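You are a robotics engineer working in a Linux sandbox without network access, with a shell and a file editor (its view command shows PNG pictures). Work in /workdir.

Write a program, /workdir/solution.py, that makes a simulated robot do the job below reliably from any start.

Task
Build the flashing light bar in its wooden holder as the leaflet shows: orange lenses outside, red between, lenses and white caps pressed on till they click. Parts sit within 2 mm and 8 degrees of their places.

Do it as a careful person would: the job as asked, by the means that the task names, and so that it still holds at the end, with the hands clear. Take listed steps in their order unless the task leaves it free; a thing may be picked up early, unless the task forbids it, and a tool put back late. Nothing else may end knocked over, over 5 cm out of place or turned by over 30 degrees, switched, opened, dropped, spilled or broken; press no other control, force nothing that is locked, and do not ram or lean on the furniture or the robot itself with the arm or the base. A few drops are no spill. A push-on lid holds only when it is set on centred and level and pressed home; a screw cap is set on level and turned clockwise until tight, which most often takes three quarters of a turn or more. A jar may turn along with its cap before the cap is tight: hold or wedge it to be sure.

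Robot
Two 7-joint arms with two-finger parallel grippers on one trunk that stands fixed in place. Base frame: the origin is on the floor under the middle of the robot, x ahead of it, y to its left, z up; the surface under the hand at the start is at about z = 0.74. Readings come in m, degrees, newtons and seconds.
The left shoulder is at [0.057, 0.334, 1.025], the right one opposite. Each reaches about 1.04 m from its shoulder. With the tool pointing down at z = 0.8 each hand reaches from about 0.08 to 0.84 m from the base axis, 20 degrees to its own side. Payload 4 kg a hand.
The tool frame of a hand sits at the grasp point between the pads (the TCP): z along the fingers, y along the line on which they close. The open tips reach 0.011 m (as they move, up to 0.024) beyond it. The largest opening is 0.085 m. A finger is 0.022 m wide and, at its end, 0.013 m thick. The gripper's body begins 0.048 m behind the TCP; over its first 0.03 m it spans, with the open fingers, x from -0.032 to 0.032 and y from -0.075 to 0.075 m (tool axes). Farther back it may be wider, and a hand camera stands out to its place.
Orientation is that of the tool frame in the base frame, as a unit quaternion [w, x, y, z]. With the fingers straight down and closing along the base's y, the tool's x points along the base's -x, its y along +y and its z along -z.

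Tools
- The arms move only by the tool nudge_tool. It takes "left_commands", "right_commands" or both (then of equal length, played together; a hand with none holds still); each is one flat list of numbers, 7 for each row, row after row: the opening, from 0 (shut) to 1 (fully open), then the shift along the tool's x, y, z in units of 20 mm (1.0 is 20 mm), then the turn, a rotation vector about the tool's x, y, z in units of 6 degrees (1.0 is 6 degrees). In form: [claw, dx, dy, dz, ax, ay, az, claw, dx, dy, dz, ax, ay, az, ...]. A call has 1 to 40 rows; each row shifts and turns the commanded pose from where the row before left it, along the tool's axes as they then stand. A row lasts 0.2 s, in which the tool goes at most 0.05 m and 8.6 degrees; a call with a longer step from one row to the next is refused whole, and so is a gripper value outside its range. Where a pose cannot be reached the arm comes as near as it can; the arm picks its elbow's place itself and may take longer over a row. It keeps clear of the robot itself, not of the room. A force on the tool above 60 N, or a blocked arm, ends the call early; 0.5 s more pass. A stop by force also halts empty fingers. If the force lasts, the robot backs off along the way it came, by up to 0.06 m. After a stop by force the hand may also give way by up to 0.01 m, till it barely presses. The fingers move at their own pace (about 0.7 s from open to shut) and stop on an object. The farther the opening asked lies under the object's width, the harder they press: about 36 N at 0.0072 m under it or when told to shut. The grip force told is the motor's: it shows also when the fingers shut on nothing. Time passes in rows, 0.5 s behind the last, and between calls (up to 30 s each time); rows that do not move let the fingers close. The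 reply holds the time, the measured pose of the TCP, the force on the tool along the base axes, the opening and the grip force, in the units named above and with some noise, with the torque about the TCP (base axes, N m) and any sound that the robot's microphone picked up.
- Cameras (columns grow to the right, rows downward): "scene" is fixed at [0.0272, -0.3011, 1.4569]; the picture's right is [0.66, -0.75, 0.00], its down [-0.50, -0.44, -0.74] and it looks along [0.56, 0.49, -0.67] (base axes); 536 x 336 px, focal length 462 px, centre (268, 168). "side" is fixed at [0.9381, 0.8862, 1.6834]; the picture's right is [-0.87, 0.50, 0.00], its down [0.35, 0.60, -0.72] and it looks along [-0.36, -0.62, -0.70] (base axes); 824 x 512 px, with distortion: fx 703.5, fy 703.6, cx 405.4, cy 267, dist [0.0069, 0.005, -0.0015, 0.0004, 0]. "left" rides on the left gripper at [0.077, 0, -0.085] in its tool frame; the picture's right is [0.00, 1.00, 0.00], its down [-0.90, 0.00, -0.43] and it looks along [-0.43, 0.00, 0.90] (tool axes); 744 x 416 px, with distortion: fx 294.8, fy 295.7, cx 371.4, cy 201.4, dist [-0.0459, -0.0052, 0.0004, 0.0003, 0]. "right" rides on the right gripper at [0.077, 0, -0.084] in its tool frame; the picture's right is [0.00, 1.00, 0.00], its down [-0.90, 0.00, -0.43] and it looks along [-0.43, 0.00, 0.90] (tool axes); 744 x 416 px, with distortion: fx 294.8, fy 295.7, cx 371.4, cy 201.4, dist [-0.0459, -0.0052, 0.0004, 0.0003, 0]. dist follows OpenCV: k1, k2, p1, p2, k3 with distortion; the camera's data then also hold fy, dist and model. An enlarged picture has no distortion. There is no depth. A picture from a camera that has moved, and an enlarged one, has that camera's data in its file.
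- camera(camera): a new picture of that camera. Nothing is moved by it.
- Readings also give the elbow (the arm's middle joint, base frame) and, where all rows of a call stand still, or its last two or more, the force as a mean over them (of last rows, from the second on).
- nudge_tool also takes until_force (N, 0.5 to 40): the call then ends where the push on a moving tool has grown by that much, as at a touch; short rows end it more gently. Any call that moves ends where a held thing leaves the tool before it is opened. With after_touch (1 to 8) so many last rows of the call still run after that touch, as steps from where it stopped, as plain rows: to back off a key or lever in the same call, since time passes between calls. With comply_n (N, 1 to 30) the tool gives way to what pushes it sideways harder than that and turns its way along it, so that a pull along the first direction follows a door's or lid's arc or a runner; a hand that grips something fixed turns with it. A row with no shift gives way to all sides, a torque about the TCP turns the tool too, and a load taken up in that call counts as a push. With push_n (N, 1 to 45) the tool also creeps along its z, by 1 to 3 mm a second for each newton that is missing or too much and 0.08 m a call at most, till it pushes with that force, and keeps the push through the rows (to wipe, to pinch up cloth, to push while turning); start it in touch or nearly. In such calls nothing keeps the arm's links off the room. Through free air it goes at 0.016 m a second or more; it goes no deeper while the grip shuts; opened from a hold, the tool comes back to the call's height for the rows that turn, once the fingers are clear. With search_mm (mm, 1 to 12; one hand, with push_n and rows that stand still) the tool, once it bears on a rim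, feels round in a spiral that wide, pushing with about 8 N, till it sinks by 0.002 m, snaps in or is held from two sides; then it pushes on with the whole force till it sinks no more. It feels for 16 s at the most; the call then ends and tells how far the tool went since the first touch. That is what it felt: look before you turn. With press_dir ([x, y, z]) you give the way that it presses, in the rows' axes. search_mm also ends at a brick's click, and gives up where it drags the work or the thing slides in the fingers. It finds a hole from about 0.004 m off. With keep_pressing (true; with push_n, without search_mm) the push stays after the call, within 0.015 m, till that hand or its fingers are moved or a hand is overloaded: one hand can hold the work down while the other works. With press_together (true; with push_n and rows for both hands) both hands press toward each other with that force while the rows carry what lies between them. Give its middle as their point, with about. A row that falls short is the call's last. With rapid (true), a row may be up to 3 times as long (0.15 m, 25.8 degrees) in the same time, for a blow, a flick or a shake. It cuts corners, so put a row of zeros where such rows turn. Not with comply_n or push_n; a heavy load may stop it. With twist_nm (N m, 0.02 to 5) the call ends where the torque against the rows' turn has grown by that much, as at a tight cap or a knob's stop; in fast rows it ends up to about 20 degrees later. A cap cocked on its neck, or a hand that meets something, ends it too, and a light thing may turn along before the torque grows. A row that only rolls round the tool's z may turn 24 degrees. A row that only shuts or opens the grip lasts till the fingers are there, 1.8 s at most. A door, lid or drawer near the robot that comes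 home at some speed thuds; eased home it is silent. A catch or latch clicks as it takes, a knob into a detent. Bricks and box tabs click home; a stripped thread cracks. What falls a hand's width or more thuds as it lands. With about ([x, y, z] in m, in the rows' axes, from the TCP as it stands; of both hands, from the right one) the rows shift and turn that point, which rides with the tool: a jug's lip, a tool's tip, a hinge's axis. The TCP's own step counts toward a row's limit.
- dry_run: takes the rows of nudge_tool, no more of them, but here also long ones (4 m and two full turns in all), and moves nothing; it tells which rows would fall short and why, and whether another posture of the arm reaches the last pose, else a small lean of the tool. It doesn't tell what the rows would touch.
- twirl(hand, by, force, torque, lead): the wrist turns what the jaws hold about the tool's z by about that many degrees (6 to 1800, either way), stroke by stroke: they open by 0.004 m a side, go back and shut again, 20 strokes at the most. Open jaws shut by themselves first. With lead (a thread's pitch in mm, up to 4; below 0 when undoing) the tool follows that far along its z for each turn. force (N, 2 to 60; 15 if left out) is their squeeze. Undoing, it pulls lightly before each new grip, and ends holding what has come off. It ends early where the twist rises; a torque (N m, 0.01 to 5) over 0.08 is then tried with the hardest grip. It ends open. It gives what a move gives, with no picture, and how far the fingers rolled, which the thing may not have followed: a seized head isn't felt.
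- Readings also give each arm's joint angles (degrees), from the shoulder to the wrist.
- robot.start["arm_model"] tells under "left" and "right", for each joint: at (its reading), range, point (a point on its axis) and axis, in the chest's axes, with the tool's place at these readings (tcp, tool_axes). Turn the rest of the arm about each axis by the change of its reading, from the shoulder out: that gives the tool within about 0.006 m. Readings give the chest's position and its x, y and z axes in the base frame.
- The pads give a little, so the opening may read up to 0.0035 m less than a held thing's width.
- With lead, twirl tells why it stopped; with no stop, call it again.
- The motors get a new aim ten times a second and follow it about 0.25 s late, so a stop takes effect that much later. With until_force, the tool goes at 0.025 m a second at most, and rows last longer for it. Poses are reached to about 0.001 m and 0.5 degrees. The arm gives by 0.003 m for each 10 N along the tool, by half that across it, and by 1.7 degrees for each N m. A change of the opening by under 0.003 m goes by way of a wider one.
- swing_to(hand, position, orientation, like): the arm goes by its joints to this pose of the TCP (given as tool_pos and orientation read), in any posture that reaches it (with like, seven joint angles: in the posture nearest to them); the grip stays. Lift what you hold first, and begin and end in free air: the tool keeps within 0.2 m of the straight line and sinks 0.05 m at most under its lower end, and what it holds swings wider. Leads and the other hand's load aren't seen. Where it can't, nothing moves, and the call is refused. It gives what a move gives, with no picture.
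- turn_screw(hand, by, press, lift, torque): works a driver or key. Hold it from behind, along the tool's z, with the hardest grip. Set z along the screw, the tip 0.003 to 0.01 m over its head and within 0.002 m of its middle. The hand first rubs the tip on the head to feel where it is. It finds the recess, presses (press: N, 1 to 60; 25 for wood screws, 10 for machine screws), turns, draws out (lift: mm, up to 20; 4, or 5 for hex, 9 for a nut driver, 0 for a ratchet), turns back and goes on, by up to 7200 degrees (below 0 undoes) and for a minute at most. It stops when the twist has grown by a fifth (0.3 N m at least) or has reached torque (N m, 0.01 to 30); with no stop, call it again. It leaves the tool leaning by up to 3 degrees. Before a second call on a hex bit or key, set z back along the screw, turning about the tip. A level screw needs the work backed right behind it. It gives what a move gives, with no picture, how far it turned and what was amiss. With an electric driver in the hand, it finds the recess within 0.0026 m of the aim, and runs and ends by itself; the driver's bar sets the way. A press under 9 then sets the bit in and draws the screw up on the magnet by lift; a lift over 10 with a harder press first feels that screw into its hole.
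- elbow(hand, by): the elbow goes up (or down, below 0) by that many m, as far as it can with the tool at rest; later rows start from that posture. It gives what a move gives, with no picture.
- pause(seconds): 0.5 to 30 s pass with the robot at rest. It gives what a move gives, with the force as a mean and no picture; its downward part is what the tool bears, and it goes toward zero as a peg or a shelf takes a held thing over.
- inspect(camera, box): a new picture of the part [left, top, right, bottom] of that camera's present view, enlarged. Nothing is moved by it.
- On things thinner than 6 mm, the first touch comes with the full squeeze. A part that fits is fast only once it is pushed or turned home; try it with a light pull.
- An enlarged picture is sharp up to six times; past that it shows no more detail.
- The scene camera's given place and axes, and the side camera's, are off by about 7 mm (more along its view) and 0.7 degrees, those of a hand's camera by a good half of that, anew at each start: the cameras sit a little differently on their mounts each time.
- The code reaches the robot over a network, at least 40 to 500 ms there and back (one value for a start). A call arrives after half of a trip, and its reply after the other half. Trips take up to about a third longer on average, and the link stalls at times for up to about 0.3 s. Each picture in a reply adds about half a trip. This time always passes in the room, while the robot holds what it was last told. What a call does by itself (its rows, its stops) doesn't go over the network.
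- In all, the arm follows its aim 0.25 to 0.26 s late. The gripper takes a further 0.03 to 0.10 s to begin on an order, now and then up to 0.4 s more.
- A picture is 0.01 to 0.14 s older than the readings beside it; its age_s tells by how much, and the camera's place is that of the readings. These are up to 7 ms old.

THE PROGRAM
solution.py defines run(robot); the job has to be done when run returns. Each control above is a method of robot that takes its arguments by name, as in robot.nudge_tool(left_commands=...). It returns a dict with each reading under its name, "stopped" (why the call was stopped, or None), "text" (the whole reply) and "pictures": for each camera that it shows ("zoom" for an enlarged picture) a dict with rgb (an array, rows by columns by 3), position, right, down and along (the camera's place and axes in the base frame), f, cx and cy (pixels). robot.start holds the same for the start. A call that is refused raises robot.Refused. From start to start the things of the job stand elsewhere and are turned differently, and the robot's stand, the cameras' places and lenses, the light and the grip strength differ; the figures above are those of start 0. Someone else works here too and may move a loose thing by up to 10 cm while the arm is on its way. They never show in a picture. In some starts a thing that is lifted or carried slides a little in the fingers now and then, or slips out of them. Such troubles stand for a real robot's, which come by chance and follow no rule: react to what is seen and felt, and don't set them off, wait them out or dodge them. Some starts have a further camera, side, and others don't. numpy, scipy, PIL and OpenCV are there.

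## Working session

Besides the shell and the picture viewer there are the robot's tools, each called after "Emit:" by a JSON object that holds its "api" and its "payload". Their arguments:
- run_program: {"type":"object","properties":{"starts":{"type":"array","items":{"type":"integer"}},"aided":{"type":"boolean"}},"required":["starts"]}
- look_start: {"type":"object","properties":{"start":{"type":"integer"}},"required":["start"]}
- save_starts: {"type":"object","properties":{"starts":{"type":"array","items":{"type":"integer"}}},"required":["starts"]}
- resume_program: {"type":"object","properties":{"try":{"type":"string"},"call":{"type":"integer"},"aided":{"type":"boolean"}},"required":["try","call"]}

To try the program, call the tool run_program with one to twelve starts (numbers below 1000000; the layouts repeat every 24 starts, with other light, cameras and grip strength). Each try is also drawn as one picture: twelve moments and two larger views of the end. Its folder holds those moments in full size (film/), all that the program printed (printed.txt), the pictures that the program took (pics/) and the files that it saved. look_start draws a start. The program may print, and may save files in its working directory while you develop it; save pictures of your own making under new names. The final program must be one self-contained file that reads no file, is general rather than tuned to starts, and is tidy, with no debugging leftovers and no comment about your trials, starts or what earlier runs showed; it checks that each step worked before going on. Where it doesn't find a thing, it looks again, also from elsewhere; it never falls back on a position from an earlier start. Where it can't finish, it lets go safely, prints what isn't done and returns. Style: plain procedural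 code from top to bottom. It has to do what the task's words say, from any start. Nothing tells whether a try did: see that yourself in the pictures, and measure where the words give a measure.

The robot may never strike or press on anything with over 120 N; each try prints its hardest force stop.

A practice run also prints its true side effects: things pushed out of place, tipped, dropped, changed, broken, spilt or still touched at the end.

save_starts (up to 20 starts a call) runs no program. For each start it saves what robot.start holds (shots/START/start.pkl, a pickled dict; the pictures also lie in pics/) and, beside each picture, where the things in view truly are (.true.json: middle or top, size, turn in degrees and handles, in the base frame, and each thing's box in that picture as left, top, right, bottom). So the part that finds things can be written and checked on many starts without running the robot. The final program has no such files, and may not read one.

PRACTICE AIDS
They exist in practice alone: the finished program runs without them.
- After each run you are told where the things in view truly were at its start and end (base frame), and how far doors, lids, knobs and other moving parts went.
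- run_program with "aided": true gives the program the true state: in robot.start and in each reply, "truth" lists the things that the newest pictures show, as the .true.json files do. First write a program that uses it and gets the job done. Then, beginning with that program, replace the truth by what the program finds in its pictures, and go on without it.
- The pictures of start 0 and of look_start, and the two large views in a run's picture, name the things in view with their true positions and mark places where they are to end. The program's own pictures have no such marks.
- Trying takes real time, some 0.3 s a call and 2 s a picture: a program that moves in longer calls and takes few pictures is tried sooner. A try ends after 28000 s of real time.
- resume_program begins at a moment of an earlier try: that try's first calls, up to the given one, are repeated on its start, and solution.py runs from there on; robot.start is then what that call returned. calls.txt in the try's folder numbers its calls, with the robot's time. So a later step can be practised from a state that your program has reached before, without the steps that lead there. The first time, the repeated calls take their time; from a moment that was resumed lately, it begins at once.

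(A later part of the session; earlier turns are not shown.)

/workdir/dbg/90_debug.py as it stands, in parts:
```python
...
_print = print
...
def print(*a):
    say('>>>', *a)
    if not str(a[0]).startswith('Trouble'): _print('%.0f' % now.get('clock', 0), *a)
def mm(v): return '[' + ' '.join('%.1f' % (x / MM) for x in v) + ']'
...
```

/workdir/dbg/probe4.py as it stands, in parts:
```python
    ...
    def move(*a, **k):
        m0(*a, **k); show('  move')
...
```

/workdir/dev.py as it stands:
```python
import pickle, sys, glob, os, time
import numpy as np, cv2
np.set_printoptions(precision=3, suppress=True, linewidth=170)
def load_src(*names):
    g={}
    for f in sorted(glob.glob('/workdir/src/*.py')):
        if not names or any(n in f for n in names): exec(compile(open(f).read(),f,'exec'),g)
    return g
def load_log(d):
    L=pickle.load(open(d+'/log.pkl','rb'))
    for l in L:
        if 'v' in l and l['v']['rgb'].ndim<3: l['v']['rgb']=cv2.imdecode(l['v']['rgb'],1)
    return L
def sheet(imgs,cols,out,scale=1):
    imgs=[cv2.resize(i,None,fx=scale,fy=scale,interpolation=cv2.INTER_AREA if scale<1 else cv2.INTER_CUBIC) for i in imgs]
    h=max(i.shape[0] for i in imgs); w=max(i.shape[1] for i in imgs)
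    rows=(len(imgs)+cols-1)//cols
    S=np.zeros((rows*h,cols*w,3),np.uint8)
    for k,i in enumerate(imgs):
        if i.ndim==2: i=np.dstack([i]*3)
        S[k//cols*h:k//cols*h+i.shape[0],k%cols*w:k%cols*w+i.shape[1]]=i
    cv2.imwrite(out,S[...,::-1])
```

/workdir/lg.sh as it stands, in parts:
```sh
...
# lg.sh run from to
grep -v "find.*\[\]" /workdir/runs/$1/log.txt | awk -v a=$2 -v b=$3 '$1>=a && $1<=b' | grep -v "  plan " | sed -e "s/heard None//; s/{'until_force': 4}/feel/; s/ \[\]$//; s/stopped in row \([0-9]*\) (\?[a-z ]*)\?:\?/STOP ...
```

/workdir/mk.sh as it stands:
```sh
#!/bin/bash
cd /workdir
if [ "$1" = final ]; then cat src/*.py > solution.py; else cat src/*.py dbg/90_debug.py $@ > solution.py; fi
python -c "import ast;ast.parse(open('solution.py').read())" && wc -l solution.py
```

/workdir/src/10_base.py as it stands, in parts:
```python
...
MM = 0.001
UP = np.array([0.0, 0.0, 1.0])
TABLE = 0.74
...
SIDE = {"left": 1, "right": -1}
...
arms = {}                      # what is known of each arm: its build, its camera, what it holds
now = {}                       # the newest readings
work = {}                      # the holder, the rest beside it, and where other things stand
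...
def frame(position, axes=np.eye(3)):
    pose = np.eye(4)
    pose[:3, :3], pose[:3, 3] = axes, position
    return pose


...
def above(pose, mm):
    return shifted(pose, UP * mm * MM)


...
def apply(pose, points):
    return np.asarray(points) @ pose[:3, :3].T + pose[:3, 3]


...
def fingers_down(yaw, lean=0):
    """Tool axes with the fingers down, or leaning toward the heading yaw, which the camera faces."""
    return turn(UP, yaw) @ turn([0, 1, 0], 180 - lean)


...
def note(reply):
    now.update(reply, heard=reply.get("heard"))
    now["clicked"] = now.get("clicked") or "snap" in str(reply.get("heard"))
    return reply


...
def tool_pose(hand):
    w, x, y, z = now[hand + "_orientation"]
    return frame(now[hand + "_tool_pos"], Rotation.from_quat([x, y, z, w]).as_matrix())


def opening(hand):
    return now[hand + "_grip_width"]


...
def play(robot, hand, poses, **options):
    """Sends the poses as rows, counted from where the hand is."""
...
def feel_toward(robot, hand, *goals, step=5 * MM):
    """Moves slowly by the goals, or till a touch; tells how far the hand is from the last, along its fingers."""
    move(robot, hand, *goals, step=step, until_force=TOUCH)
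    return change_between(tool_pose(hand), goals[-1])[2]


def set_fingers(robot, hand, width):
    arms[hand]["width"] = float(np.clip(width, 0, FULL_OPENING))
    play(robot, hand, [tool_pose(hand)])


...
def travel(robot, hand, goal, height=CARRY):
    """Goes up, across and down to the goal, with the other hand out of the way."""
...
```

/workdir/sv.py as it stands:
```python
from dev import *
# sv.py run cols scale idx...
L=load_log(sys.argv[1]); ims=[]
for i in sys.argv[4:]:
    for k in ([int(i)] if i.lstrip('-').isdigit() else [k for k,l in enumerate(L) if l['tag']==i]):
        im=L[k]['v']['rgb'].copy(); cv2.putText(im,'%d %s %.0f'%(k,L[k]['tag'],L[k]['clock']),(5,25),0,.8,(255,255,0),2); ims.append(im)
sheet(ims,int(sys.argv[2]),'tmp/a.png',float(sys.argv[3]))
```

View /workdir/tmp/a.png

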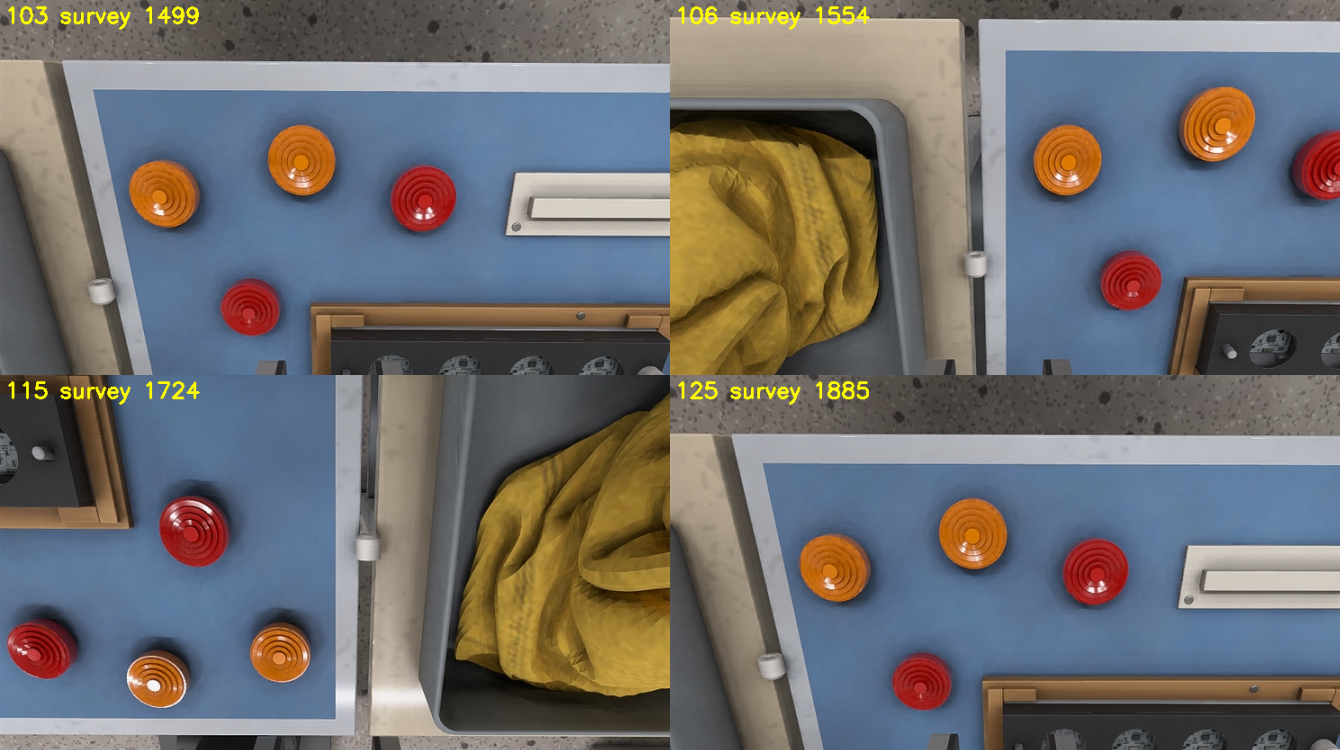

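```bash
cd /workdir && grep -v JOINTS runs/052_start306/log.txt | awk '$1>=895 && $1<=1320' | grep -v "find cap \[\] t [0-9]\{1,2\}\.[0-9]$" | cut -c1-170 | grep -v survey | head -50
```

```text
 928.4   find cap ['[-59.0 -269.5 7.4] y178 t90 q0.78'] t 9.7
 964.7   find cap ['[0.9 103.1 30.2] y1 t4 q0.92', '[-1.3 22.3 7.5] y5 t90 q0.73'] t 14.0
 987.0   find cap ['[-50.9 -270.1 -0.0] y6 t0 q0.78'] t 4.5
 987.0   SEEN cap [166.2 -50.3 -30.0](-0.2 -0.1 96.4) False
 987.0   plan cap [-50.9 -270.1 -0.0] t 0.2 right cost 7.8 yaw -159 lean 0 w 15.0/24.0 z 27.7 seat 0.10400000000000001
 998.6 look #65 look_again
 998.6 >>> Trouble: the cap is not where it was seen
1008.3   find cap ['[-50.7 -270.3 -0.0] y8 t0 q0.85'] t 6.2
1008.3   SEEN cap [166.5 -50.1 -30.0](-0.1 0.1 98.6) False
1008.3   plan cap [-50.7 -270.3 -0.0] t 0.2 right cost 8.2 yaw -7 lean 0 w 15.0/24.0 z 27.8 seat 0.10400000000000001
1017.7 look #67 look_again
1017.7   find cap ['[-50.6 -270.7 0.2] y-0 t0 q0.78'] t 0.4
1017.7   plan cap [-50.6 -270.7 0.2] t 0.4 right cost 7.4 yaw -0 lean 0 w 15.0/24.0 z 27.9 seat 0.10400000000000001
1017.7 TAKE cap right
1022.3   play right {'until_force': 4} miss [-0.1 -0.1 11.4] F [-0.4, 1.0, -0.2] w 23.8/1N heard None stopped in row 6 ( []
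1023.5 look #68 look_again
1023.5 >>> Trouble: the cap is not where it was seen
1028.2   find cap ['[-50.3 -270.5 -0.0] y11 t0 q0.83'] t 4.0
1028.2   SEEN cap [166.6 -49.7 -30.0](-0.1 0.1 100.8) False
1028.2   plan cap [-50.3 -270.5 -0.0] t 0.5 right cost 7.9 yaw -199 lean 0 w 15.0/24.0 z 27.8 seat 0.10400000000000001
1040.5 look #70 look_again
1040.5 >>> Trouble: the cap is not where it was seen
1050.4   find cap ['[-50.7 -270.5 -0.0] y6 t0 q0.82'] t 4.5
1071.6   find cap ['[-59.1 -269.5 7.5] y179 t90 q0.77'] t 11.8
1105.1   find cap ['[0.7 103.3 29.6] y1 t5 q0.92', '[-1.2 22.8 7.5] y4 t90 q0.74'] t 8.5
1121.9   find cap ['[-50.6 -270.6 -0.0] y6 t0 q0.75'] t 5.2
1164.4   find cap ['[-5.3 365.0 7.5] y7 t90 q0.73'] t 7.4
1164.4   SEEN cap [-469.0 -6.2 -22.5](69.5 -69.1 69.5) False
1164.4   plan cap [-5.3 365.0 7.5] t 0.5 left cost 21.4 yaw 0 lean 29 w 15.0/20.0 z 27.4 seat None
1175.5 look #80 look_again
1175.5 >>> Trouble: the cap is not where it was seen
1209.5   find cap ['[-58.9 -270.0 7.4] y178 t90 q0.81'] t 6.9
1237.4   find cap ['[0.8 103.5 30.1] y0 t5 q0.92'] t 7.8
1253.6   find cap ['[-51.4 -270.5 -0.1] y3 t0 q0.73'] t 4.4
1295.6   find cap ['[-5.0 365.0 7.5] y-1 t90 q0.72'] t 7.3
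1295.6   SEEN cap [-469.0 -5.9 -22.5](69.2 -69.3 69.2) False
1295.6   plan cap [-5.0 365.0 7.5] t 0.6 left cost 21.8 yaw 180 lean 29 w 15.0/20.0 z 27.4 seat None
1310.8 look #90 look_again
1310.8 >>> Trouble: the cap is not where it was seen
```

```bash
cd /workdir && grep -v JOINTS runs/052_start302/log.txt | awk '($1>=640 && $1<=830) || ($1>=1260 && $1<=1345)' | grep -v "find cap \[\] t" | grep -v "look #" | sed -e "s/heard None//; s/{'until_force': 4}/feel/; s/ \[\]$//; s/play left/L/; s/play right/R/; s/^ *//; s/  */ /g" | cut -c1-150 | head -90; grep -n "^ *[0-9]*" runs/052_start302/calls.txt | awk 'NR>=255 && NR<=258' | cut -c1-150
```

```text
642.4 DROP cap [-45.3 -40.6 76.4]
643.4 L {} miss [-0.5 -0.9 -0.1] F [-0.5, 0.0, -0.5] w 25.1/0N 
644.7 L {} miss [0.5 0.5 0.2] F [-0.2, 0.2, 0.2] w 0.0/31N 
644.7 >>> Trouble: the cap slipped out of the fingers
654.0 find cap ['[-3.7 98.5 37.1] y-0 t1 q0.92', '[-2.7 24.9 27.8] y-3 t23 q0.89'] t 5.5
654.0 SEEN cap [-128.9 -2.9 -2.2](24.3 -6.5 88.4) False
654.0 plan cap [-2.7 24.9 27.8] t 1.5 left cost 17.2 yaw 209 lean 0 w 15.0/24.0 z 54.5 seat None
673.5 find cap ['[-3.9 24.6 19.9] y0 t2 q0.92'] t 1.1
673.5 plan cap [-3.9 24.6 19.9] t 1.6 None
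673.5 >>> Trouble: there is no room to grip the cap
673.5 SEEN cap [-128.6 -4.0 -10.1](1.8 -0.8 90.5) False
673.5 plan cap [-3.9 24.6 19.9] t 1.6 None
673.5 SEEN cap [-128.6 -4.0 -10.1](1.8 -0.8 90.5) False
673.5 WIPE cap [-3.9 24.6 19.9] left yaw 30 [-8.5 -1.4 0.0]
689.3 L feel miss [-0.2 -0.5 4.4] F [0.3, 0.7, 0.1] w 0.0/28N stopped in row 9 (
691.7 L {'push_n': 4, 'press_dir': [0.4226182617406995, 0.0, 0.9063077870366499]} miss [1.6 0.1 0.4] F [0.2, -0.3, 4.6] w 0.0/30N 
694.3 find cap ['[-5.6 23.6 19.0] y1 t38 q0.92'] t 1.1
694.3 >>> Trouble: the cap is not where it was seen
699.5 find cap ['[-4.9 23.2 21.6] y4 t4 q0.92', '[-0.6 100.8 34.3] y-2 t5 q0.92'] t 5.6
699.5 SEEN cap [-127.2 -5.0 -8.4](-3.0 3.9 94.2) False
699.5 plan cap [-4.9 23.2 21.6] t 1.6 left cost 21.0 yaw 169 lean 0 w 15.1/24.1 z 54.5 seat None
714.0 find cap ['[-4.9 24.5 21.0] y-4 t1 q0.92'] t 1.7
714.0 plan cap [-4.9 24.5 21.0] t 2.7 left cost 22.0 yaw 176 lean 0 w 15.0/24.0 z 54.5 seat None
714.0 TAKE cap left
722.8 L feel miss [0.7 1.0 0.4] F [0.8, 0.8, 0.8] w 24.3/0N 
724.2 L feel miss [0.4 -0.1 0.1] F [0.0, -0.2, -0.4] w 24.3/0N 
725.5 L {} miss [0.2 -0.6 3.6] F [-0.4, -0.3, 3.5] w 0.0/27N 
726.7 TRUE tilted white post cap [0.673, 0.024, 0.77] -174.0 44
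726.7 L {} miss [-1.1 0.3 -2.4] F [-0.1, -1.7, 1.8] w 24.0/1N 
727.9 find cap ['[-4.8 27.8 24.5] y-8 t45 q0.92'] t 1.6
727.9 >>> Trouble: the fingers did not close on the cap as they should
727.9 SEEN cap [-131.8 -5.0 -5.5](-34.5 34.6 79.1) False
727.9 plan cap [-4.8 27.8 24.5] t 2.1 left cost 24.4 yaw -6 lean 0 w 15.3/24.3 z 54.5 seat None
739.2 find cap ['[-1.1 26.1 20.7] y-1 t1 q0.90'] t 2.0
739.2 plan cap [-1.1 26.1 20.7] t 2.3 None
739.2 >>> Trouble: there is no room to grip the cap
739.2 SEEN cap [-130.1 -1.3 -9.3](-0.9 1.0 89.6) False
739.2 plan cap [-1.1 26.1 20.7] t 2.3 None
739.2 SEEN cap [-130.1 -1.3 -9.3](-0.9 1.0 89.6) False
739.2 WIPE cap [-1.1 26.1 20.7] left yaw 30 [-2.4 -7.8 0.0]
753.4 L feel miss [-1.6 -0.3 3.4] F [0.6, 0.2, 1.0] w 0.0/28N stopped in row 9 (
755.8 L {'push_n': 4, 'press_dir': [0.4226182617406995, 0.0, 0.9063077870366499]} miss [1.3 2.1 0.1] F [-0.6, 0.4, 3.6] w 0.0/28N 
758.5 find cap ['[-3.7 19.2 29.6] y-24 t44 q0.85'] t 2.0
758.5 SEEN cap [-123.2 -3.8 -0.4](45.8 -11.9 72.2) False
758.5 plan cap [-3.7 19.2 29.6] t 2.3 left cost 17.2 yaw 198 lean 0 w 15.6/24.6 z 54.5 seat None
771.0 find cap ['[-3.9 20.9 21.0] y1 t1 q0.92'] t 2.0
771.0 plan cap [-3.9 20.9 21.0] t 3.2 left cost 22.1 yaw 181 lean 0 w 15.0/24.0 z 54.5 seat None
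771.0 TAKE cap left
781.0 L feel miss [0.1 -0.8 -0.6] F [0.1, -0.1, -0.5] w 25.0/0N 
782.5 L feel miss [-0.3 0.5 0.7] F [0.6, -0.3, 0.5] w 25.0/0N 
783.9 L {} miss [0.9 -0.2 3.0] F [0.4, 0.3, 4.2] w 0.0/28N 
785.1 L {} miss [-0.5 0.4 -2.6] F [-0.4, -0.5, -0.2] w 24.0/0N 
786.3 find cap ['[-0.9 21.9 21.1] y5 t13 q0.87'] t 2.0
786.3 >>> Trouble: the fingers did not close on the cap as they should
786.3 SEEN cap [-125.9 -1.0 -8.9](12.8 6.5 95.6) False
786.3 plan cap [-0.9 21.9 21.1] t 3.3 left cost 21.5 yaw 80 lean 0 w 15.2/24.2 z 54.5 seat None
797.1 find cap ['[-1.1 21.4 20.7] y-1 t11 q0.92'] t 2.0
797.1 plan cap [-1.1 21.4 20.7] t 3.1 left cost 21.8 yaw 89 lean 0 w 15.0/24.0 z 54.5 seat None
797.1 TAKE cap left
806.7 L feel miss [-1.4 1.0 -3.7] F [-0.5, -1.1, -0.1] w 24.0/0N 
808.1 L feel miss [-0.7 -0.4 -0.1] F [0.1, 0.3, 0.2] w 24.0/0N 
809.6 L {} miss [1.0 -0.9 3.8] F [0.6, -0.6, 0.4] w 0.0/30N stopped in row 1 (left hand): the held thing left the tool; the commanded pose is now the 
811.1 L {} miss [0.0 0.0 -0.1] F [-0.7, 0.1, 0.0] w 24.2/0N 
812.3 find cap ['[-7.3 21.2 18.6] y-10 t24 q0.85'] t 1.9
812.3 >>> Trouble: the cap is not where it was seen
819.4 find cap ['[2.9 13.0 3.2] y-3 t14 q0.92', '[-0.3 100.7 33.4] y2 t6 q0.92'] t 9.4
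1264.6 find cap ['[-6.4 20.7 20.7] y-9 t21 q0.92'] t 1.2
1264.6 plan cap [-6.4 20.7 20.7] t 1.7 left cost 22.2 yaw 247 lean 0 w 15.2/24.2 z 54.5 seat None
1264.6 TAKE cap left
1273.2 L feel miss [0.7 0.1 -1.2] F [-0.6, 0.9, 0.9] w 24.5/0N 
1275.4 L feel miss [0.3 0.3 0.0] F [0.1, -0.4, 0.4] w 24.5/0N 
1277.0 L {} miss [1.0 -0.1 4.3] F [-0.7, -0.2, 1.4] w 0.0/30N stopped in row 1 (left hand): the held thing left the tool; the commanded pose is now th
1278.5 L {} miss [0.0 -0.1 0.0] F [-0.3, 1.0, -0.1] w 24.0/0N 
1279.7 find cap ['[-1.2 18.8 24.1] y-3 t12 q0.92'] t 1.0
1279.7 >>> Trouble: the fingers did not close on the cap as they should
1279.7 SEEN cap [-122.8 -1.4 -5.9](12.1 5.9 87.2) False
1279.7 plan cap [-1.2 18.8 24.1] t 1.6 left cost 16.8 yaw 252 lean 0 w 15.1/24.1 z 54.5 seat None
1285.0 find cap ['[-1.5 17.4 21.3] y-1 t14 q0.92'] t 1.0
1285.0 plan cap [-1.5 17.4 21.3] t 1.5 left cost 21.7 yaw 255 lean 0 w 15.3/24.3 z 54.5 seat None
1285.0 TAKE cap left
1291.8 L feel miss [-1.6 0.6 -3.5] F [-0.3, -1.2, -0.1] w 24.0/0N 
1293.2 L feel miss [0.2 -0.7 -0.4] F [0.3, 0.5, 0.0] w 24.0/0N 
1294.6 L {} miss [0.5 -0.8 4.3] F [0.3, 0.7, 3.4] w 0.0/28N 
1296.2 L {} miss [-0.2 0.1 -0.1] F [-0.2, 0.1, -0.1] w 24.2/0N 
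1297.5 find cap ['[-0.6 20.9 24.9] y-6 t23 q0.91'] t 1.0
1297.5 >>> Trouble: the fingers did not close on the cap as they should
1297.5 SEEN cap [-124.9 -0.7 -5.1](21.9 12.0 83.8) False
1297.5 plan cap [-0.6 20.9 24.9] t 1.7 left cost 20.8 yaw 236 lean 8 w 16.0/25.0 z 55.9 seat None
1303.3 find cap ['[-0.5 17.8 21.2] y-6 t15 q0.91'] t 1.1
1303.3 plan cap [-0.5 17.8 21.2] t 1.6 left cost 28.5 yaw 250 lean 0 w 15.1/24.1 z 54.5 seat None
255:255 623.9 s nudge_tool
256:256 625.1 s nudge_tool
257:257 629.4 s nudge_tool
258:258 629.7 s inspect
```

```bash
cd /workdir && cat dbg/90_debug.py | head -120; ls dbg; python - <<'E'
from dev import *
L=load_log('runs/052_start302')
print([(k,l['tag'],int(l['clock'])) for k,l in enumerate(L) if l['tag']=='look_again' and l['clock']>640][:20])
E
```

```text
# ---- development logging
import pickle, time, traceback
LOG, VIEWS = [], []
_print = print
def say(*a):
    LOG.append('%6.1f ' % now.get('clock', 0) + ' '.join(str(x) for x in a))
    open('log.txt', 'a').write(LOG[-1] + '\n')
def print(*a):
    say('>>>', *a)
    if not str(a[0]).startswith('Trouble'): _print('%.0f' % now.get('clock', 0), *a)
def mm(v): return '[' + ' '.join('%.1f' % (x / MM) for x in v) + ']'
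def six(c): return mm(c[:3]) + '(' + ' '.join('%.1f' % x for x in np.degrees(c[3:])) + ')'
def rel(p): return mm(p[:3, 3] - (middle_of_work() if work.get('holder') is not None else 0))
def wrapped(name, before=None, after=None):
    f = globals()[name]
    def g(*a, **k):
        t = time.process_time(); memo = before(*a, **k) if before else None
        r = f(*a, **k)
        if after: after(r, memo, time.process_time() - t, *a, **k)
        return r
    globals()[name] = g
def _look(v, m, t, robot, hand, *a, **k):
    import inspect as I
    tag = I.stack()[2].function
    w = {k: x for k, x in v.items() if isinstance(k, str)}; w['rgb'] = cv2.imencode('.png', v['rgb'])[1]
    load = arms[hand]['load']
    VIEWS.append(dict(v=w, tag=tag, clock=now['clock'], truth=now.get('truth'), holder=work.get('holder'), hand=hand, grip=load and load['grip'].copy(), kind=load and load['part']['kind']))
    say('look #%d' % (len(VIEWS) - 1), tag)
wrapped('look', None, _look)
def _play(r, m, t, robot, hand, poses, **k):
    r = now
    if k or r['stopped'] or r.get('heard') or np.linalg.norm(r[hand + '_ft_force']) > 4 or len(poses) == 1 and now.get('clicked') or distance(tool_pose(hand), poses[-1]) > 7 * MM or (len(poses) == 1 and arms[hand]['width'] < opening(hand) - MM / 2):
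        say('  play', hand, k, 'miss', mm(tool_pose(hand)[:3, 3] - poses[-1][:3, 3]), 'F', r[hand + '_ft_force'], 'w %.1f/%.0fN' % (opening(hand) / MM, r[hand + '_grip_force']), 'heard', r.get('heard'), (r['stopped'] or '')[:150 if 'until_force' not in k or 'changed by' not in (r['stopped'] or '') else 18],
            [l for l in r['text'].split('\n') if 'search' in l or 'felt' in l])
wrapped('play', None, _play)
wrapped('calibrate', None, lambda r, m, t, *a: say('calibrate', six(r[0]), mm(r[1][:3, 3]), '%.2f' % bearing(r[1][:, 0]), 'score %.2f' % r[2], 't %.1f' % t))
wrapped('find', None, lambda r, m, t, v, kind, *a, **k: say('  find', kind, ['%s y%.0f t%.0f q%.2f' % (rel(p), bearing(p[:, 0]), tilt_of(p), q) for p, q in r], 't %.1f' % t))
def _plan(p, m, t, part, seats):
    say('  plan', part['name'], rel(part['pose']), 't %.1f' % t, p and '%s cost %.1f yaw %.0f lean %.0f w %.1f/%.1f z %.1f seat %s' % (p['hand'], p['cost'], wrist_yaw(p['hand'], p['pose']), 180 - tilt_of(p['pose']), p['width'] / MM, p['wide'] / MM, (p['pose'][2, 3] - TABLE) / MM, p['seat'] and p['seat']['place'][0, 3]))
wrapped('plan_grip', None, _plan)
wrapped('carry_height', None, lambda r, m, t, hand, p: say('  carry %.0f to' % ((r - TABLE) / MM), rel(p), 'yaw %.0f lean %.0f' % (wrist_yaw(hand, p), 180 - tilt_of(p))))
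wrapped('plan_wipe', None, lambda r, m, t, part, s: say('WIPE', part['name'], rel(part['pose']), r[0], 'yaw %.0f' % wrist_yaw(r[0], r[1]), mm(r[2])))
wrapped('take', lambda robot, p: say('TAKE', p['part']['name'], p['hand']), lambda r, m, t, robot, p: say('  took w %.1f' % (opening(p['hand']) / MM), 'grip', mm(arms[p['hand']]['load']['grip'][:3, 3])))
wrapped('check_grip', None, lambda r, m, t, robot, hand: say('  in hand', mm(change_between(tool_pose(hand), work['fit'])[:3]), 'tilt %.1f' % tilt_of(work['fit']), 'q %.2f' % work.get('q', -1)))
wrapped('fit_outline', None, lambda r, *a, **k: work.update(q=r[1], fit=r[0]))
wrapped('fit_print', None, lambda r, *a, **k: work.update(q=r[1], fit=r[0]))
wrapped('in_place', None, lambda r, m, t, seat, pose, *a: say('  SEEN', seat['name'], six(change_between(work['holder'] @ seat['place'], pose)), r))
wrapped('check_plate', lambda *a: say('PLATE CHECK'), lambda r, *a: say('  plate', r))
wrapped('hand_over', lambda *a: say('HAND OVER'))
wrapped('press_down', lambda *a: say('PRESS DOWN'), lambda r, *a: say('pressed', r))
def _verdict():
    T = now.get('truth') or []
    plate = [t for t in T if 'plate' in t['name']]
    if not plate: return 'no truth'
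    P = frame(np.array(plate[0]['centre']) - UP * .023, turn(UP, plate[0]['yaw'])); bad = []
    for step, h in zip(STEPS, (17, 22, 37, 34)):
        for name, x, _ in step:
            goal = apply(P, np.array([x, 0, h]) * MM)
            if not any(all(w in t['name'] for w in name.split()) and np.linalg.norm(t['centre'] - goal) < 2.1 * MM and t['tilt'] < 4 and (name != 'flasher' or abs(wrap(t['yaw'] - plate[0]['yaw'])) < 8) for t in T): bad.append((name, x))
    return bad or 'GOOD'
TRACK = {}
def _note(r, m, t, reply):
    for t in reply.get('truth') or []:
        if any(w in t['name'] for w in ('flasher', 'cover', 'cap', 'lens', 'plate')) and t['tilt'] > 40:
            key = (t['name'], tuple(np.round(t['centre'], 2)))
            if key not in TRACK: TRACK[key] = say('  TRUE tilted', t['name'], t['centre'], t['yaw'], t['tilt'])
wrapped('note', None, _note)
wrapped('fit_in', lambda robot, hand, seat, goal: (work.update(goal=goal), say('FIT', seat['name'], seat['place'][0, 3])), lambda *a: say('  fitted'))
def _held(hand):
    if arms[hand]['load'] and 'goal' in work:
        say('    part-goal', six(change_between(work['goal'], tool_pose(hand) @ arms[hand]['load']['grip'])))
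wrapped('feel_toward', None, lambda r, m, t, robot, hand, *goal, **k: _held(hand))
wrapped('push', None, lambda r, m, t, robot, hand, *a, **k: _held(hand))
_run = run
def run(robot):
    try:
        _run(robot)
        view_from(robot, 'right' if middle_of_work()[1] < 0 else 'left', middle_of_work(), 0, 0.25, 20)
        look(robot, 'right' if middle_of_work()[1] < 0 else 'left', apply(work['holder'], block(260, 80, 0, 46)))
        print('verdict', _verdict())
    except Exception:
        print(traceback.format_exc())
    pickle.dump(VIEWS, open('log.pkl', 'wb'))
    pickle.dump({k: v for k, v in work.items()}, open('work.pkl', 'wb'))
90_debug.py
probe1.py
probe2.py
probe3.py
probe4.py
x1.py
x10.py
x11.py
x2.py
x3.py
x4.py
x5.py
x6.py
x7.py
x8.py
x9.py
[(46, 'look_again', 673), (47, 'look_again', 694), (49, 'look_again', 714), (50, 'look_again', 727), (51, 'look_again', 739), (52, 'look_again', 758), (53, 'look_again', 771), (54, 'look_again', 786), (55, 'look_again', 797), (56, 'look_again', 812), (76, 'look_again', 1155), (77, 'look_again', 1175), (78, 'look_again', 1188), (79, 'look_again', 1210), (83, 'look_again', 1264), (84, 'look_again', 1279), (85, 'look_again', 1285), (86, 'look_again', 1297), (87, 'look_again', 1303), (88, 'look_again', 1316)]
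```

```bash
cd /workdir && cat dbg/probe4.py; echo ----; cat dbg/probe3.py; echo ---; grep -n "" runs/052_start302/calls.txt | awk '$2>=640 && $2<=730' | cut -c1-60 | tr '\n' ';'; grep calibrate runs/052_start302/log.txt | cut -c1-150; cat ed.py
```

```text
def run(robot):
    global move
    m0 = move
    def move(*a, **k):
        m0(*a, **k); show('  move')
    note(robot.start)
    for hand in SIDE:
        arms[hand] = {"shoulder": np.array([0.057, SIDE[hand] * .334, 1.025]), "length": .31, "width": .03, "load": None, "parked": hand == 'right'}
    hand = 'left'
    def show(tag):
        print(tag, now['clock'], np.round(now['left_tool_pos'], 3).tolist(), 'E', np.round(now['left_elbow'], 2).tolist(), np.round(now['left_joint angles']).tolist(), (now['stopped'] or '')[:90], [l[:150] for l in now['text'].split('\n') if 'elbow' in l and '_elbow' not in l])
    show('start')
    back = ahead(tool_pose(hand), -.065)
    for _ in range(3):
        move(robot, hand, back); show('back')
        if not now['stopped']: break
    if MODE == 'elbow':
        try: note(robot.elbow(hand=hand, by=.2))
        except robot.Refused as e: print('REFUSED', e)
        show('elbow')
    for goal in (frame([.5, -.035, .844], fingers_down(180)), frame([.5, -.035, .79], fingers_down(180)), frame([.575, -.017, .80], fingers_down(90))):
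        try: travel(robot, hand, goal)
        except Trouble as e: print(e)
        show('go')
    goal = frame(arms[hand]["shoulder"] + [0.36, SIDE[hand] * 0.08, -0.02], fingers_down(SIDE[hand] * 60))
    x, y, z, w = Rotation.from_matrix(goal[:3, :3]).as_quat()
    move(robot, hand, raised(tool_pose(hand), CARRY + 0.06), goal); show('park')
    try:
        note(robot.swing_to(hand=hand, position=goal[:3, 3].tolist(), orientation=[w, x, y, z], like=[-25, 15, -20, 105, 5, 60, 100])); show('swing')
    except robot.Refused as e:
        print('REFUSED', e)
----

def run(robot):
    note(robot.start)
    for hand in SIDE:
        arms[hand] = {"shoulder": np.array([0.057, SIDE[hand] * .334, 1.025]), "length": .31, "width": .03, "load": None, "parked": hand == 'right'}
    hand = 'left'
    def show(tag):
        print(tag, now['clock'], np.round(now['left_tool_pos'], 3).tolist(), 'E', np.round(now['left_elbow'], 2).tolist(), np.round(now['left_joint angles']).tolist(), (now['stopped'] or '')[:90], [l[:150] for l in now['text'].split('\n') if 'elbow' in l and '_elbow' not in l])
    show('start')
    back = ahead(tool_pose(hand), -.065)
    for _ in range(3):
        move(robot, hand, back); show('back')
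        if not now['stopped']: break
    if MODE == 'elbow':
        try: note(robot.elbow(hand=hand, by=.2))
        except robot.Refused as e: print('REFUSED', e)
        show('elbow')
    for goal in (frame([.5, -.035, .844], fingers_down(180)), frame([.5, -.035, .79], fingers_down(180)), frame([.575, -.017, .80], fingers_down(90))):
        start, end = raised(tool_pose(hand), CARRY), raised(goal, CARRY)
        move(robot, hand, start, start, end, end, goal, goal); show('go')
    goal = frame(arms[hand]["shoulder"] + [0.36, SIDE[hand] * 0.08, -0.02], fingers_down(SIDE[hand] * 60))
    x, y, z, w = Rotation.from_matrix(goal[:3, :3]).as_quat()
    move(robot, hand, raised(tool_pose(hand), CARRY + 0.06), goal); show('park')
    try:
        note(robot.swing_to(hand=hand, position=goal[:3, 3].tolist(), orientation=[w, x, y, z], like=[-25, 15, -20, 105, 5, 60, 100])); show('swing')
    except robot.Refused as e:
        print('REFUSED', e)
---
264:264 642.4 s nudge_tool;265:265 643.4 s nudge_tool;266:266 644.7 s nudge_tool;267:267 648.9 s nudge_tool;268:268 650.0 s swing_to;269:269 654.0 s nudge_tool;270:270 654.3 s inspect;271:271 665.5 s nudge_tool;272:272 667.3 s swing_to;273:273 673.5 s nudge_tool;274:274 673.8 s inspect;275:275 686.3 s nudge_tool;276:276 689.3 s nudge_tool;277:277 691.7 s nudge_tool;278:278 693.1 s nudge_tool;279:279 694.3 s nudge_tool;280:280 694.6 s inspect;281:281 699.5 s nudge_tool;282:282 699.8 s inspect;283:283 714.0 s nudge_tool;284:284 714.3 s inspect;285:285 720.8 s nudge_tool;286:286 722.8 s nudge_tool;287:287 724.2 s nudge_tool;288:288 725.5 s nudge_tool;289:289 726.7 s nudge_tool;290:290 727.9 s nudge_tool;291:291 728.2 s inspect;  30.1 calibrate [-1.9 -2.4 1.7](-0.3 0.3 0.1) [674.3 5.8 739.8] -90.10 score 0.92 t 0.8
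  30.1 calibrate [-1.9 -2.4 1.7](-0.3 0.3 0.1) [674.3 5.8 739.8] -90.10 score 0.92 t 0.7
  30.1 calibrate [-1.9 -2.4 1.7](-0.3 0.3 0.1) [674.3 5.8 739.8] -90.10 score 0.92 t 0.5
  30.1 calibrate [-1.9 -2.4 1.7](-0.3 0.3 0.1) [674.3 5.8 739.8] -90.10 score 0.92 t 0.4
  30.1 calibrate [-3.3 -1.1 1.6](-0.2 0.4 0.2) [675.1 5.0 739.8] -90.13 score 0.93 t 0.4
  69.8 calibrate [-1.1 -2.5 5.3](0.1 0.1 0.1) [675.2 3.7 740.8] -90.18 score 0.92 t 0.5
  69.8 calibrate [-1.1 -2.5 5.3](0.1 0.1 0.1) [675.2 3.7 740.8] -90.18 score 0.92 t 0.4
  69.8 calibrate [-1.1 -2.5 5.3](0.1 0.1 0.1) [675.2 3.7 740.8] -90.18 score 0.92 t 0.6
  69.8 calibrate [-1.1 -2.5 5.3](0.1 0.1 0.1) [675.2 3.7 740.8] -90.18 score 0.92 t 0.6
  69.8 calibrate [0.3 -3.2 5.2](-0.2 -0.2 0.5) [675.1 4.7 740.8] -90.68 score 0.89 t 0.5
import re,glob
def sub(a,b,n=1):
    hits=[f for f in glob.glob('/workdir/src/*.py')+['/workdir/dbg/90_debug.py'] if a in open(f).read()]
    tot=sum(open(f).read().count(a) for f in hits)
    assert tot>=1 and (n is None or tot==n),(a,tot)
    for f in hits: s=open(f).read(); open(f,'w').write(s.replace(a,b))
def func(name,text):
    """replace (or delete) a top-level function"""
    for f in glob.glob('/workdir/src/*.py'):
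        s=open(f).read(); m=re.search(r'^def %s\(.*?(?=\n\n\n|\Z)'%name,s,re.S|re.M)
        if m:
            tail=s[m.end():]
            new=text.strip('\n')
            if not new: tail=tail[3:]
            elif not tail: tail='\n'
            open(f,'w').write(s[:m.start()]+new+tail); return
    raise KeyError(name)
```

```bash
cd /workdir && python sv.py runs/052_start302 3 0.6 46 49 50 53 54 56
```

```text
(no output)
```

View /workdir/tmp/a.png

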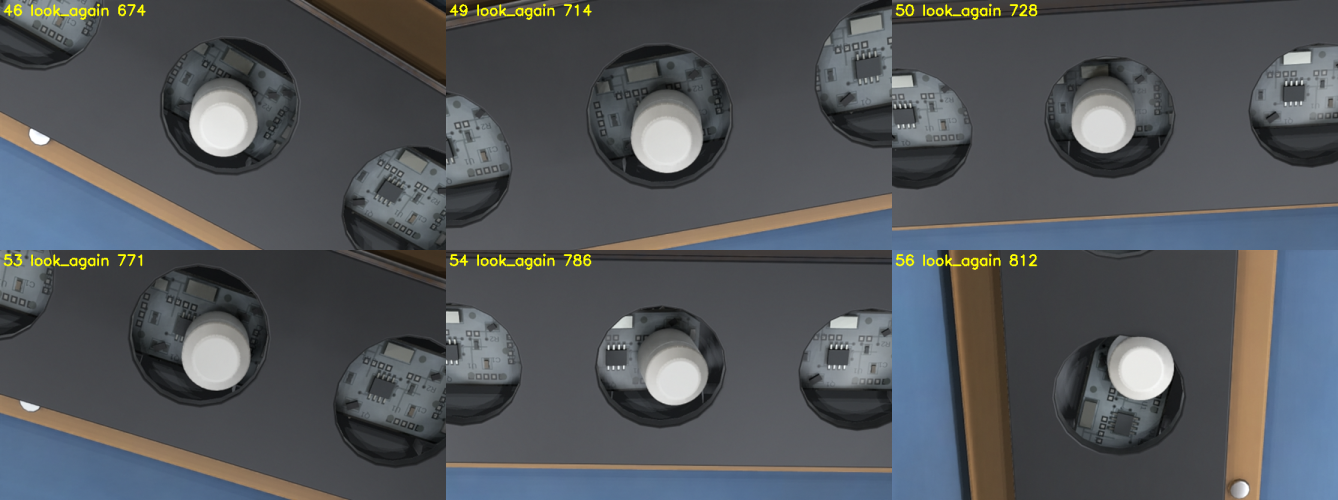

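```bash
cd /workdir && cat > dbg/probe5.py <<'E'

def run(robot):
    note(robot.start)
    for hand in SIDE:
        arms[hand] = {"shoulder": np.array([0.057, SIDE[hand] * .334, 1.025]), "length": .31, "width": .024, "load": None, "parked": hand == 'right'}
    hand = 'left'
    def cap():
        note(robot.camera(camera='left'))
        caps = [t for t in now['truth'] if 'cap' in t['name'] and np.linalg.norm(np.array(t['centre'][:2]) - [.675, .029]) < .04]
        return caps[0] if caps else None
    def show(tag):
        _print(tag, mm(tool_pose(hand)[:3, 3]), 'F', now['left_ft_force'], 'w %.1f/%.0f' % (opening(hand) / MM, now['left_grip_force']), (now['stopped'] or '')[:40])
    for yaw, squeeze, force in ((180, 2.5, 0), (180, 2.5, 8), (180, 15, 15), (90, 1.5, 0), (90, 4, 15), (90, 15, 0)):
        c = cap()
        _print('---', yaw, squeeze, force, c and (c['centre'], c['tilt']))
        if not c: break
        pose = frame([*c['centre'][:2], TABLE + 54.5 * MM], fingers_down(yaw))
        arms[hand]['width'] = .024
        move(robot, hand, above(tool_pose(hand), 5), above(pose, 30), above(pose, 12))
        feel_toward(robot, hand, above(pose, 6), above(pose, -4)); show('touch')
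        if force:
            play(robot, hand, [tool_pose(hand)] * 4, push_n=force); show('push')
            arms[hand]['width'] = (15 - squeeze) * MM
            play(robot, hand, [tool_pose(hand)] * 5, push_n=force)
        else:
            arms[hand]['width'] = (15 - squeeze) * MM
            play(robot, hand, [above(tool_pose(hand), -.8)])
        show('shut')
        move(robot, hand, above(pose, 18), step=5 * MM); show('lift')
        c = cap(); _print('   cap', c and (c['centre'], c['tilt']))
        if opening(hand) > arms[hand]['width'] + .5 * MM:
            feel_toward(robot, hand, above(pose, 4), above(pose, -1)); set_fingers(robot, hand, .024)
        arms[hand]['width'] = .04
        move(robot, hand, above(pose, 70))
E
./mk.sh dbg/probe5.py
```

```text
1709 solution.py
```

Emit:
{"api": "resume_program", "payload": {"try": "052_start302", "call": 274, "aided": true}}

```text
start 302: the program ran to its end; ended at 663 s after 1 calls; force stops 0; side effects: none; picture: runs/053_start302/film.png
truly, at the start (base frame, m): flasher unit middle [0.557, -0.005, 0.743], turned 29.0 degrees; flasher unit middle [0.775, 0.228, 0.743], turned -8.0 degrees; flasher unit middle [0.713, 0.216, 0.743], turned -133.0 degrees; flasher unit middle [0.645, 0.276, 0.743], turned 127.0 degrees; black front cover middle [0.809, 0.031, 0.748], turned -91.0 degrees; white post cap middle [0.65, 0.219, 0.747], turned 40.0 degrees; white post cap middle [0.747, 0.169, 0.747], turned -146.0 degrees; orange lens middle [0.54, -0.14, 0.75], turned -101.0 degrees; red lens middle [0.568, -0.06, 0.75], turned -83.0 degrees; red lens middle [0.726, -0.2, 0.75], turned -73.0 degrees; orange lens middle [0.573, -0.21, 0.75], turned -98.0 degrees; red signal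 lamp middle [0.54, 0.36, 0.752], turned -89.0 degrees; teal round cell middle [0.6, 0.345, 0.751], turned -90.0 degrees; yellow t-shirt middle [0.629, -0.425, 0.778]; teal round cell middle [0.65, 0.345, 0.751], turned -90.0 degrees; green signal lamp middle [0.54, 0.41, 0.752], turned -85.0 degrees
truly, at the end (base frame, m): flasher unit middle [0.621, -0.086, 0.745], turned -14.0 degrees; flasher unit middle [0.675, -0.068, 0.757], turned -91.0 degrees; flasher unit middle [0.675, 0.076, 0.757], turned -91.0 degrees; flasher unit middle [0.676, 0.028, 0.757], turned -91.0 degrees; black front cover middle [0.674, 0.005, 0.768], turned -90.0 degrees; white post cap middle [0.678, 0.108, 0.789], turned 40.0 degrees; white post cap middle [0.747, 0.169, 0.747], turned -146.0 degrees; orange lens middle [0.54, -0.14, 0.75], turned -101.0 degrees; red lens middle [0.568, -0.06, 0.75], turned -83.0 degrees; red lens middle [0.726, -0.2, 0.75], turned -73.0 degrees; orange lens middle [0.573, -0.21, 0.75], turned -98.0 degrees; grey back plate middle [0.675, 0.004, 0.763], turned -90.0 degrees; yellow t-shirt middle [0.629, -0.425, 0.778]; spacer sleeve middle [0.73, 0.308, 0.756], turned -90.0 degrees; leaflet middle [0.993, 0.06, 0.873], turned -98.0 degrees; black thumb nut middle [0.805, 0.302, 0.747], turned -90.0 degrees
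--- 180 2.5 0 None
```

```bash
cd /workdir && cat > dbg/x12.py <<'E'

_fit12 = fit_in
def fit_in(robot, hand, seat, goal):
    if seat['name'] != 'cap':
        return _fit12(robot, hand, seat, goal)
    load = arms[hand]['load']
    spot = apply(work['holder'], np.array([-24 * SIDE[hand], 2, 0]) * MM)
    pose = frame(spot + UP * 56 * MM, fingers_down(SIDE[hand] * 180))
    travel(robot, hand, above(pose, 15)); feel_toward(robot, hand, pose)
    arms[hand]['load'] = None
    set_fingers(robot, hand, .024); move(robot, hand, above(pose, 70))
    def cap():
        note(robot.camera(camera=hand))
        caps = [t for t in now['truth'] if 'cap' in t['name'] and np.linalg.norm(np.array(t['centre'][:2]) - spot[:2]) < .04]
        return caps[0] if caps else None
    def show(tag):
        _print('  ', tag, '%.1f' % ((tool_pose(hand)[2, 3] - TABLE) / MM), 'Fz', now[hand + '_ft_force'][2], 'w %.1f/%.0f' % (opening(hand) / MM, now[hand + '_grip_force']), end=';')
    for yaw, squeeze, force in ((180, 2.5, 0), (180, 2.5, 8), (90, 1.5, 0), (90, 4, 15), (180, 15, 15), (90, 15, 0)):
        c = cap()
        _print('\n---', yaw, squeeze, force, c and (c['centre'], c['tilt']))
        if not c: break
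        pose = frame([*c['centre'][:2], TABLE + 54.5 * MM], fingers_down(SIDE[hand] * yaw))
        arms[hand]['width'] = .024
        move(robot, hand, above(tool_pose(hand), 5), above(pose, 30), above(pose, 12))
        feel_toward(robot, hand, above(pose, 6), above(pose, -4)); show('touch')
        if force:
            play(robot, hand, [tool_pose(hand)] * 4, push_n=force); show('push')
            arms[hand]['width'] = (15 - squeeze) * MM
            play(robot, hand, [tool_pose(hand)] * 5, push_n=force)
        else:
            arms[hand]['width'] = (15 - squeeze) * MM
            play(robot, hand, [above(tool_pose(hand), -.8)])
        show('shut')
        move(robot, hand, above(pose, 18), step=5 * MM); show('lift')
        c = cap(); _print('   cap', c and (c['centre'], c['tilt']), end='')
        if opening(hand) > arms[hand]['width'] + .5 * MM:
            feel_toward(robot, hand, above(pose, 4), above(pose, -1)); set_fingers(robot, hand, .024)
        arms[hand]['width'] = .04
        move(robot, hand, above(pose, 70))
    raise RuntimeError('probe over')
E
./mk.sh dbg/x12.py
```

```text
1715 solution.py
```

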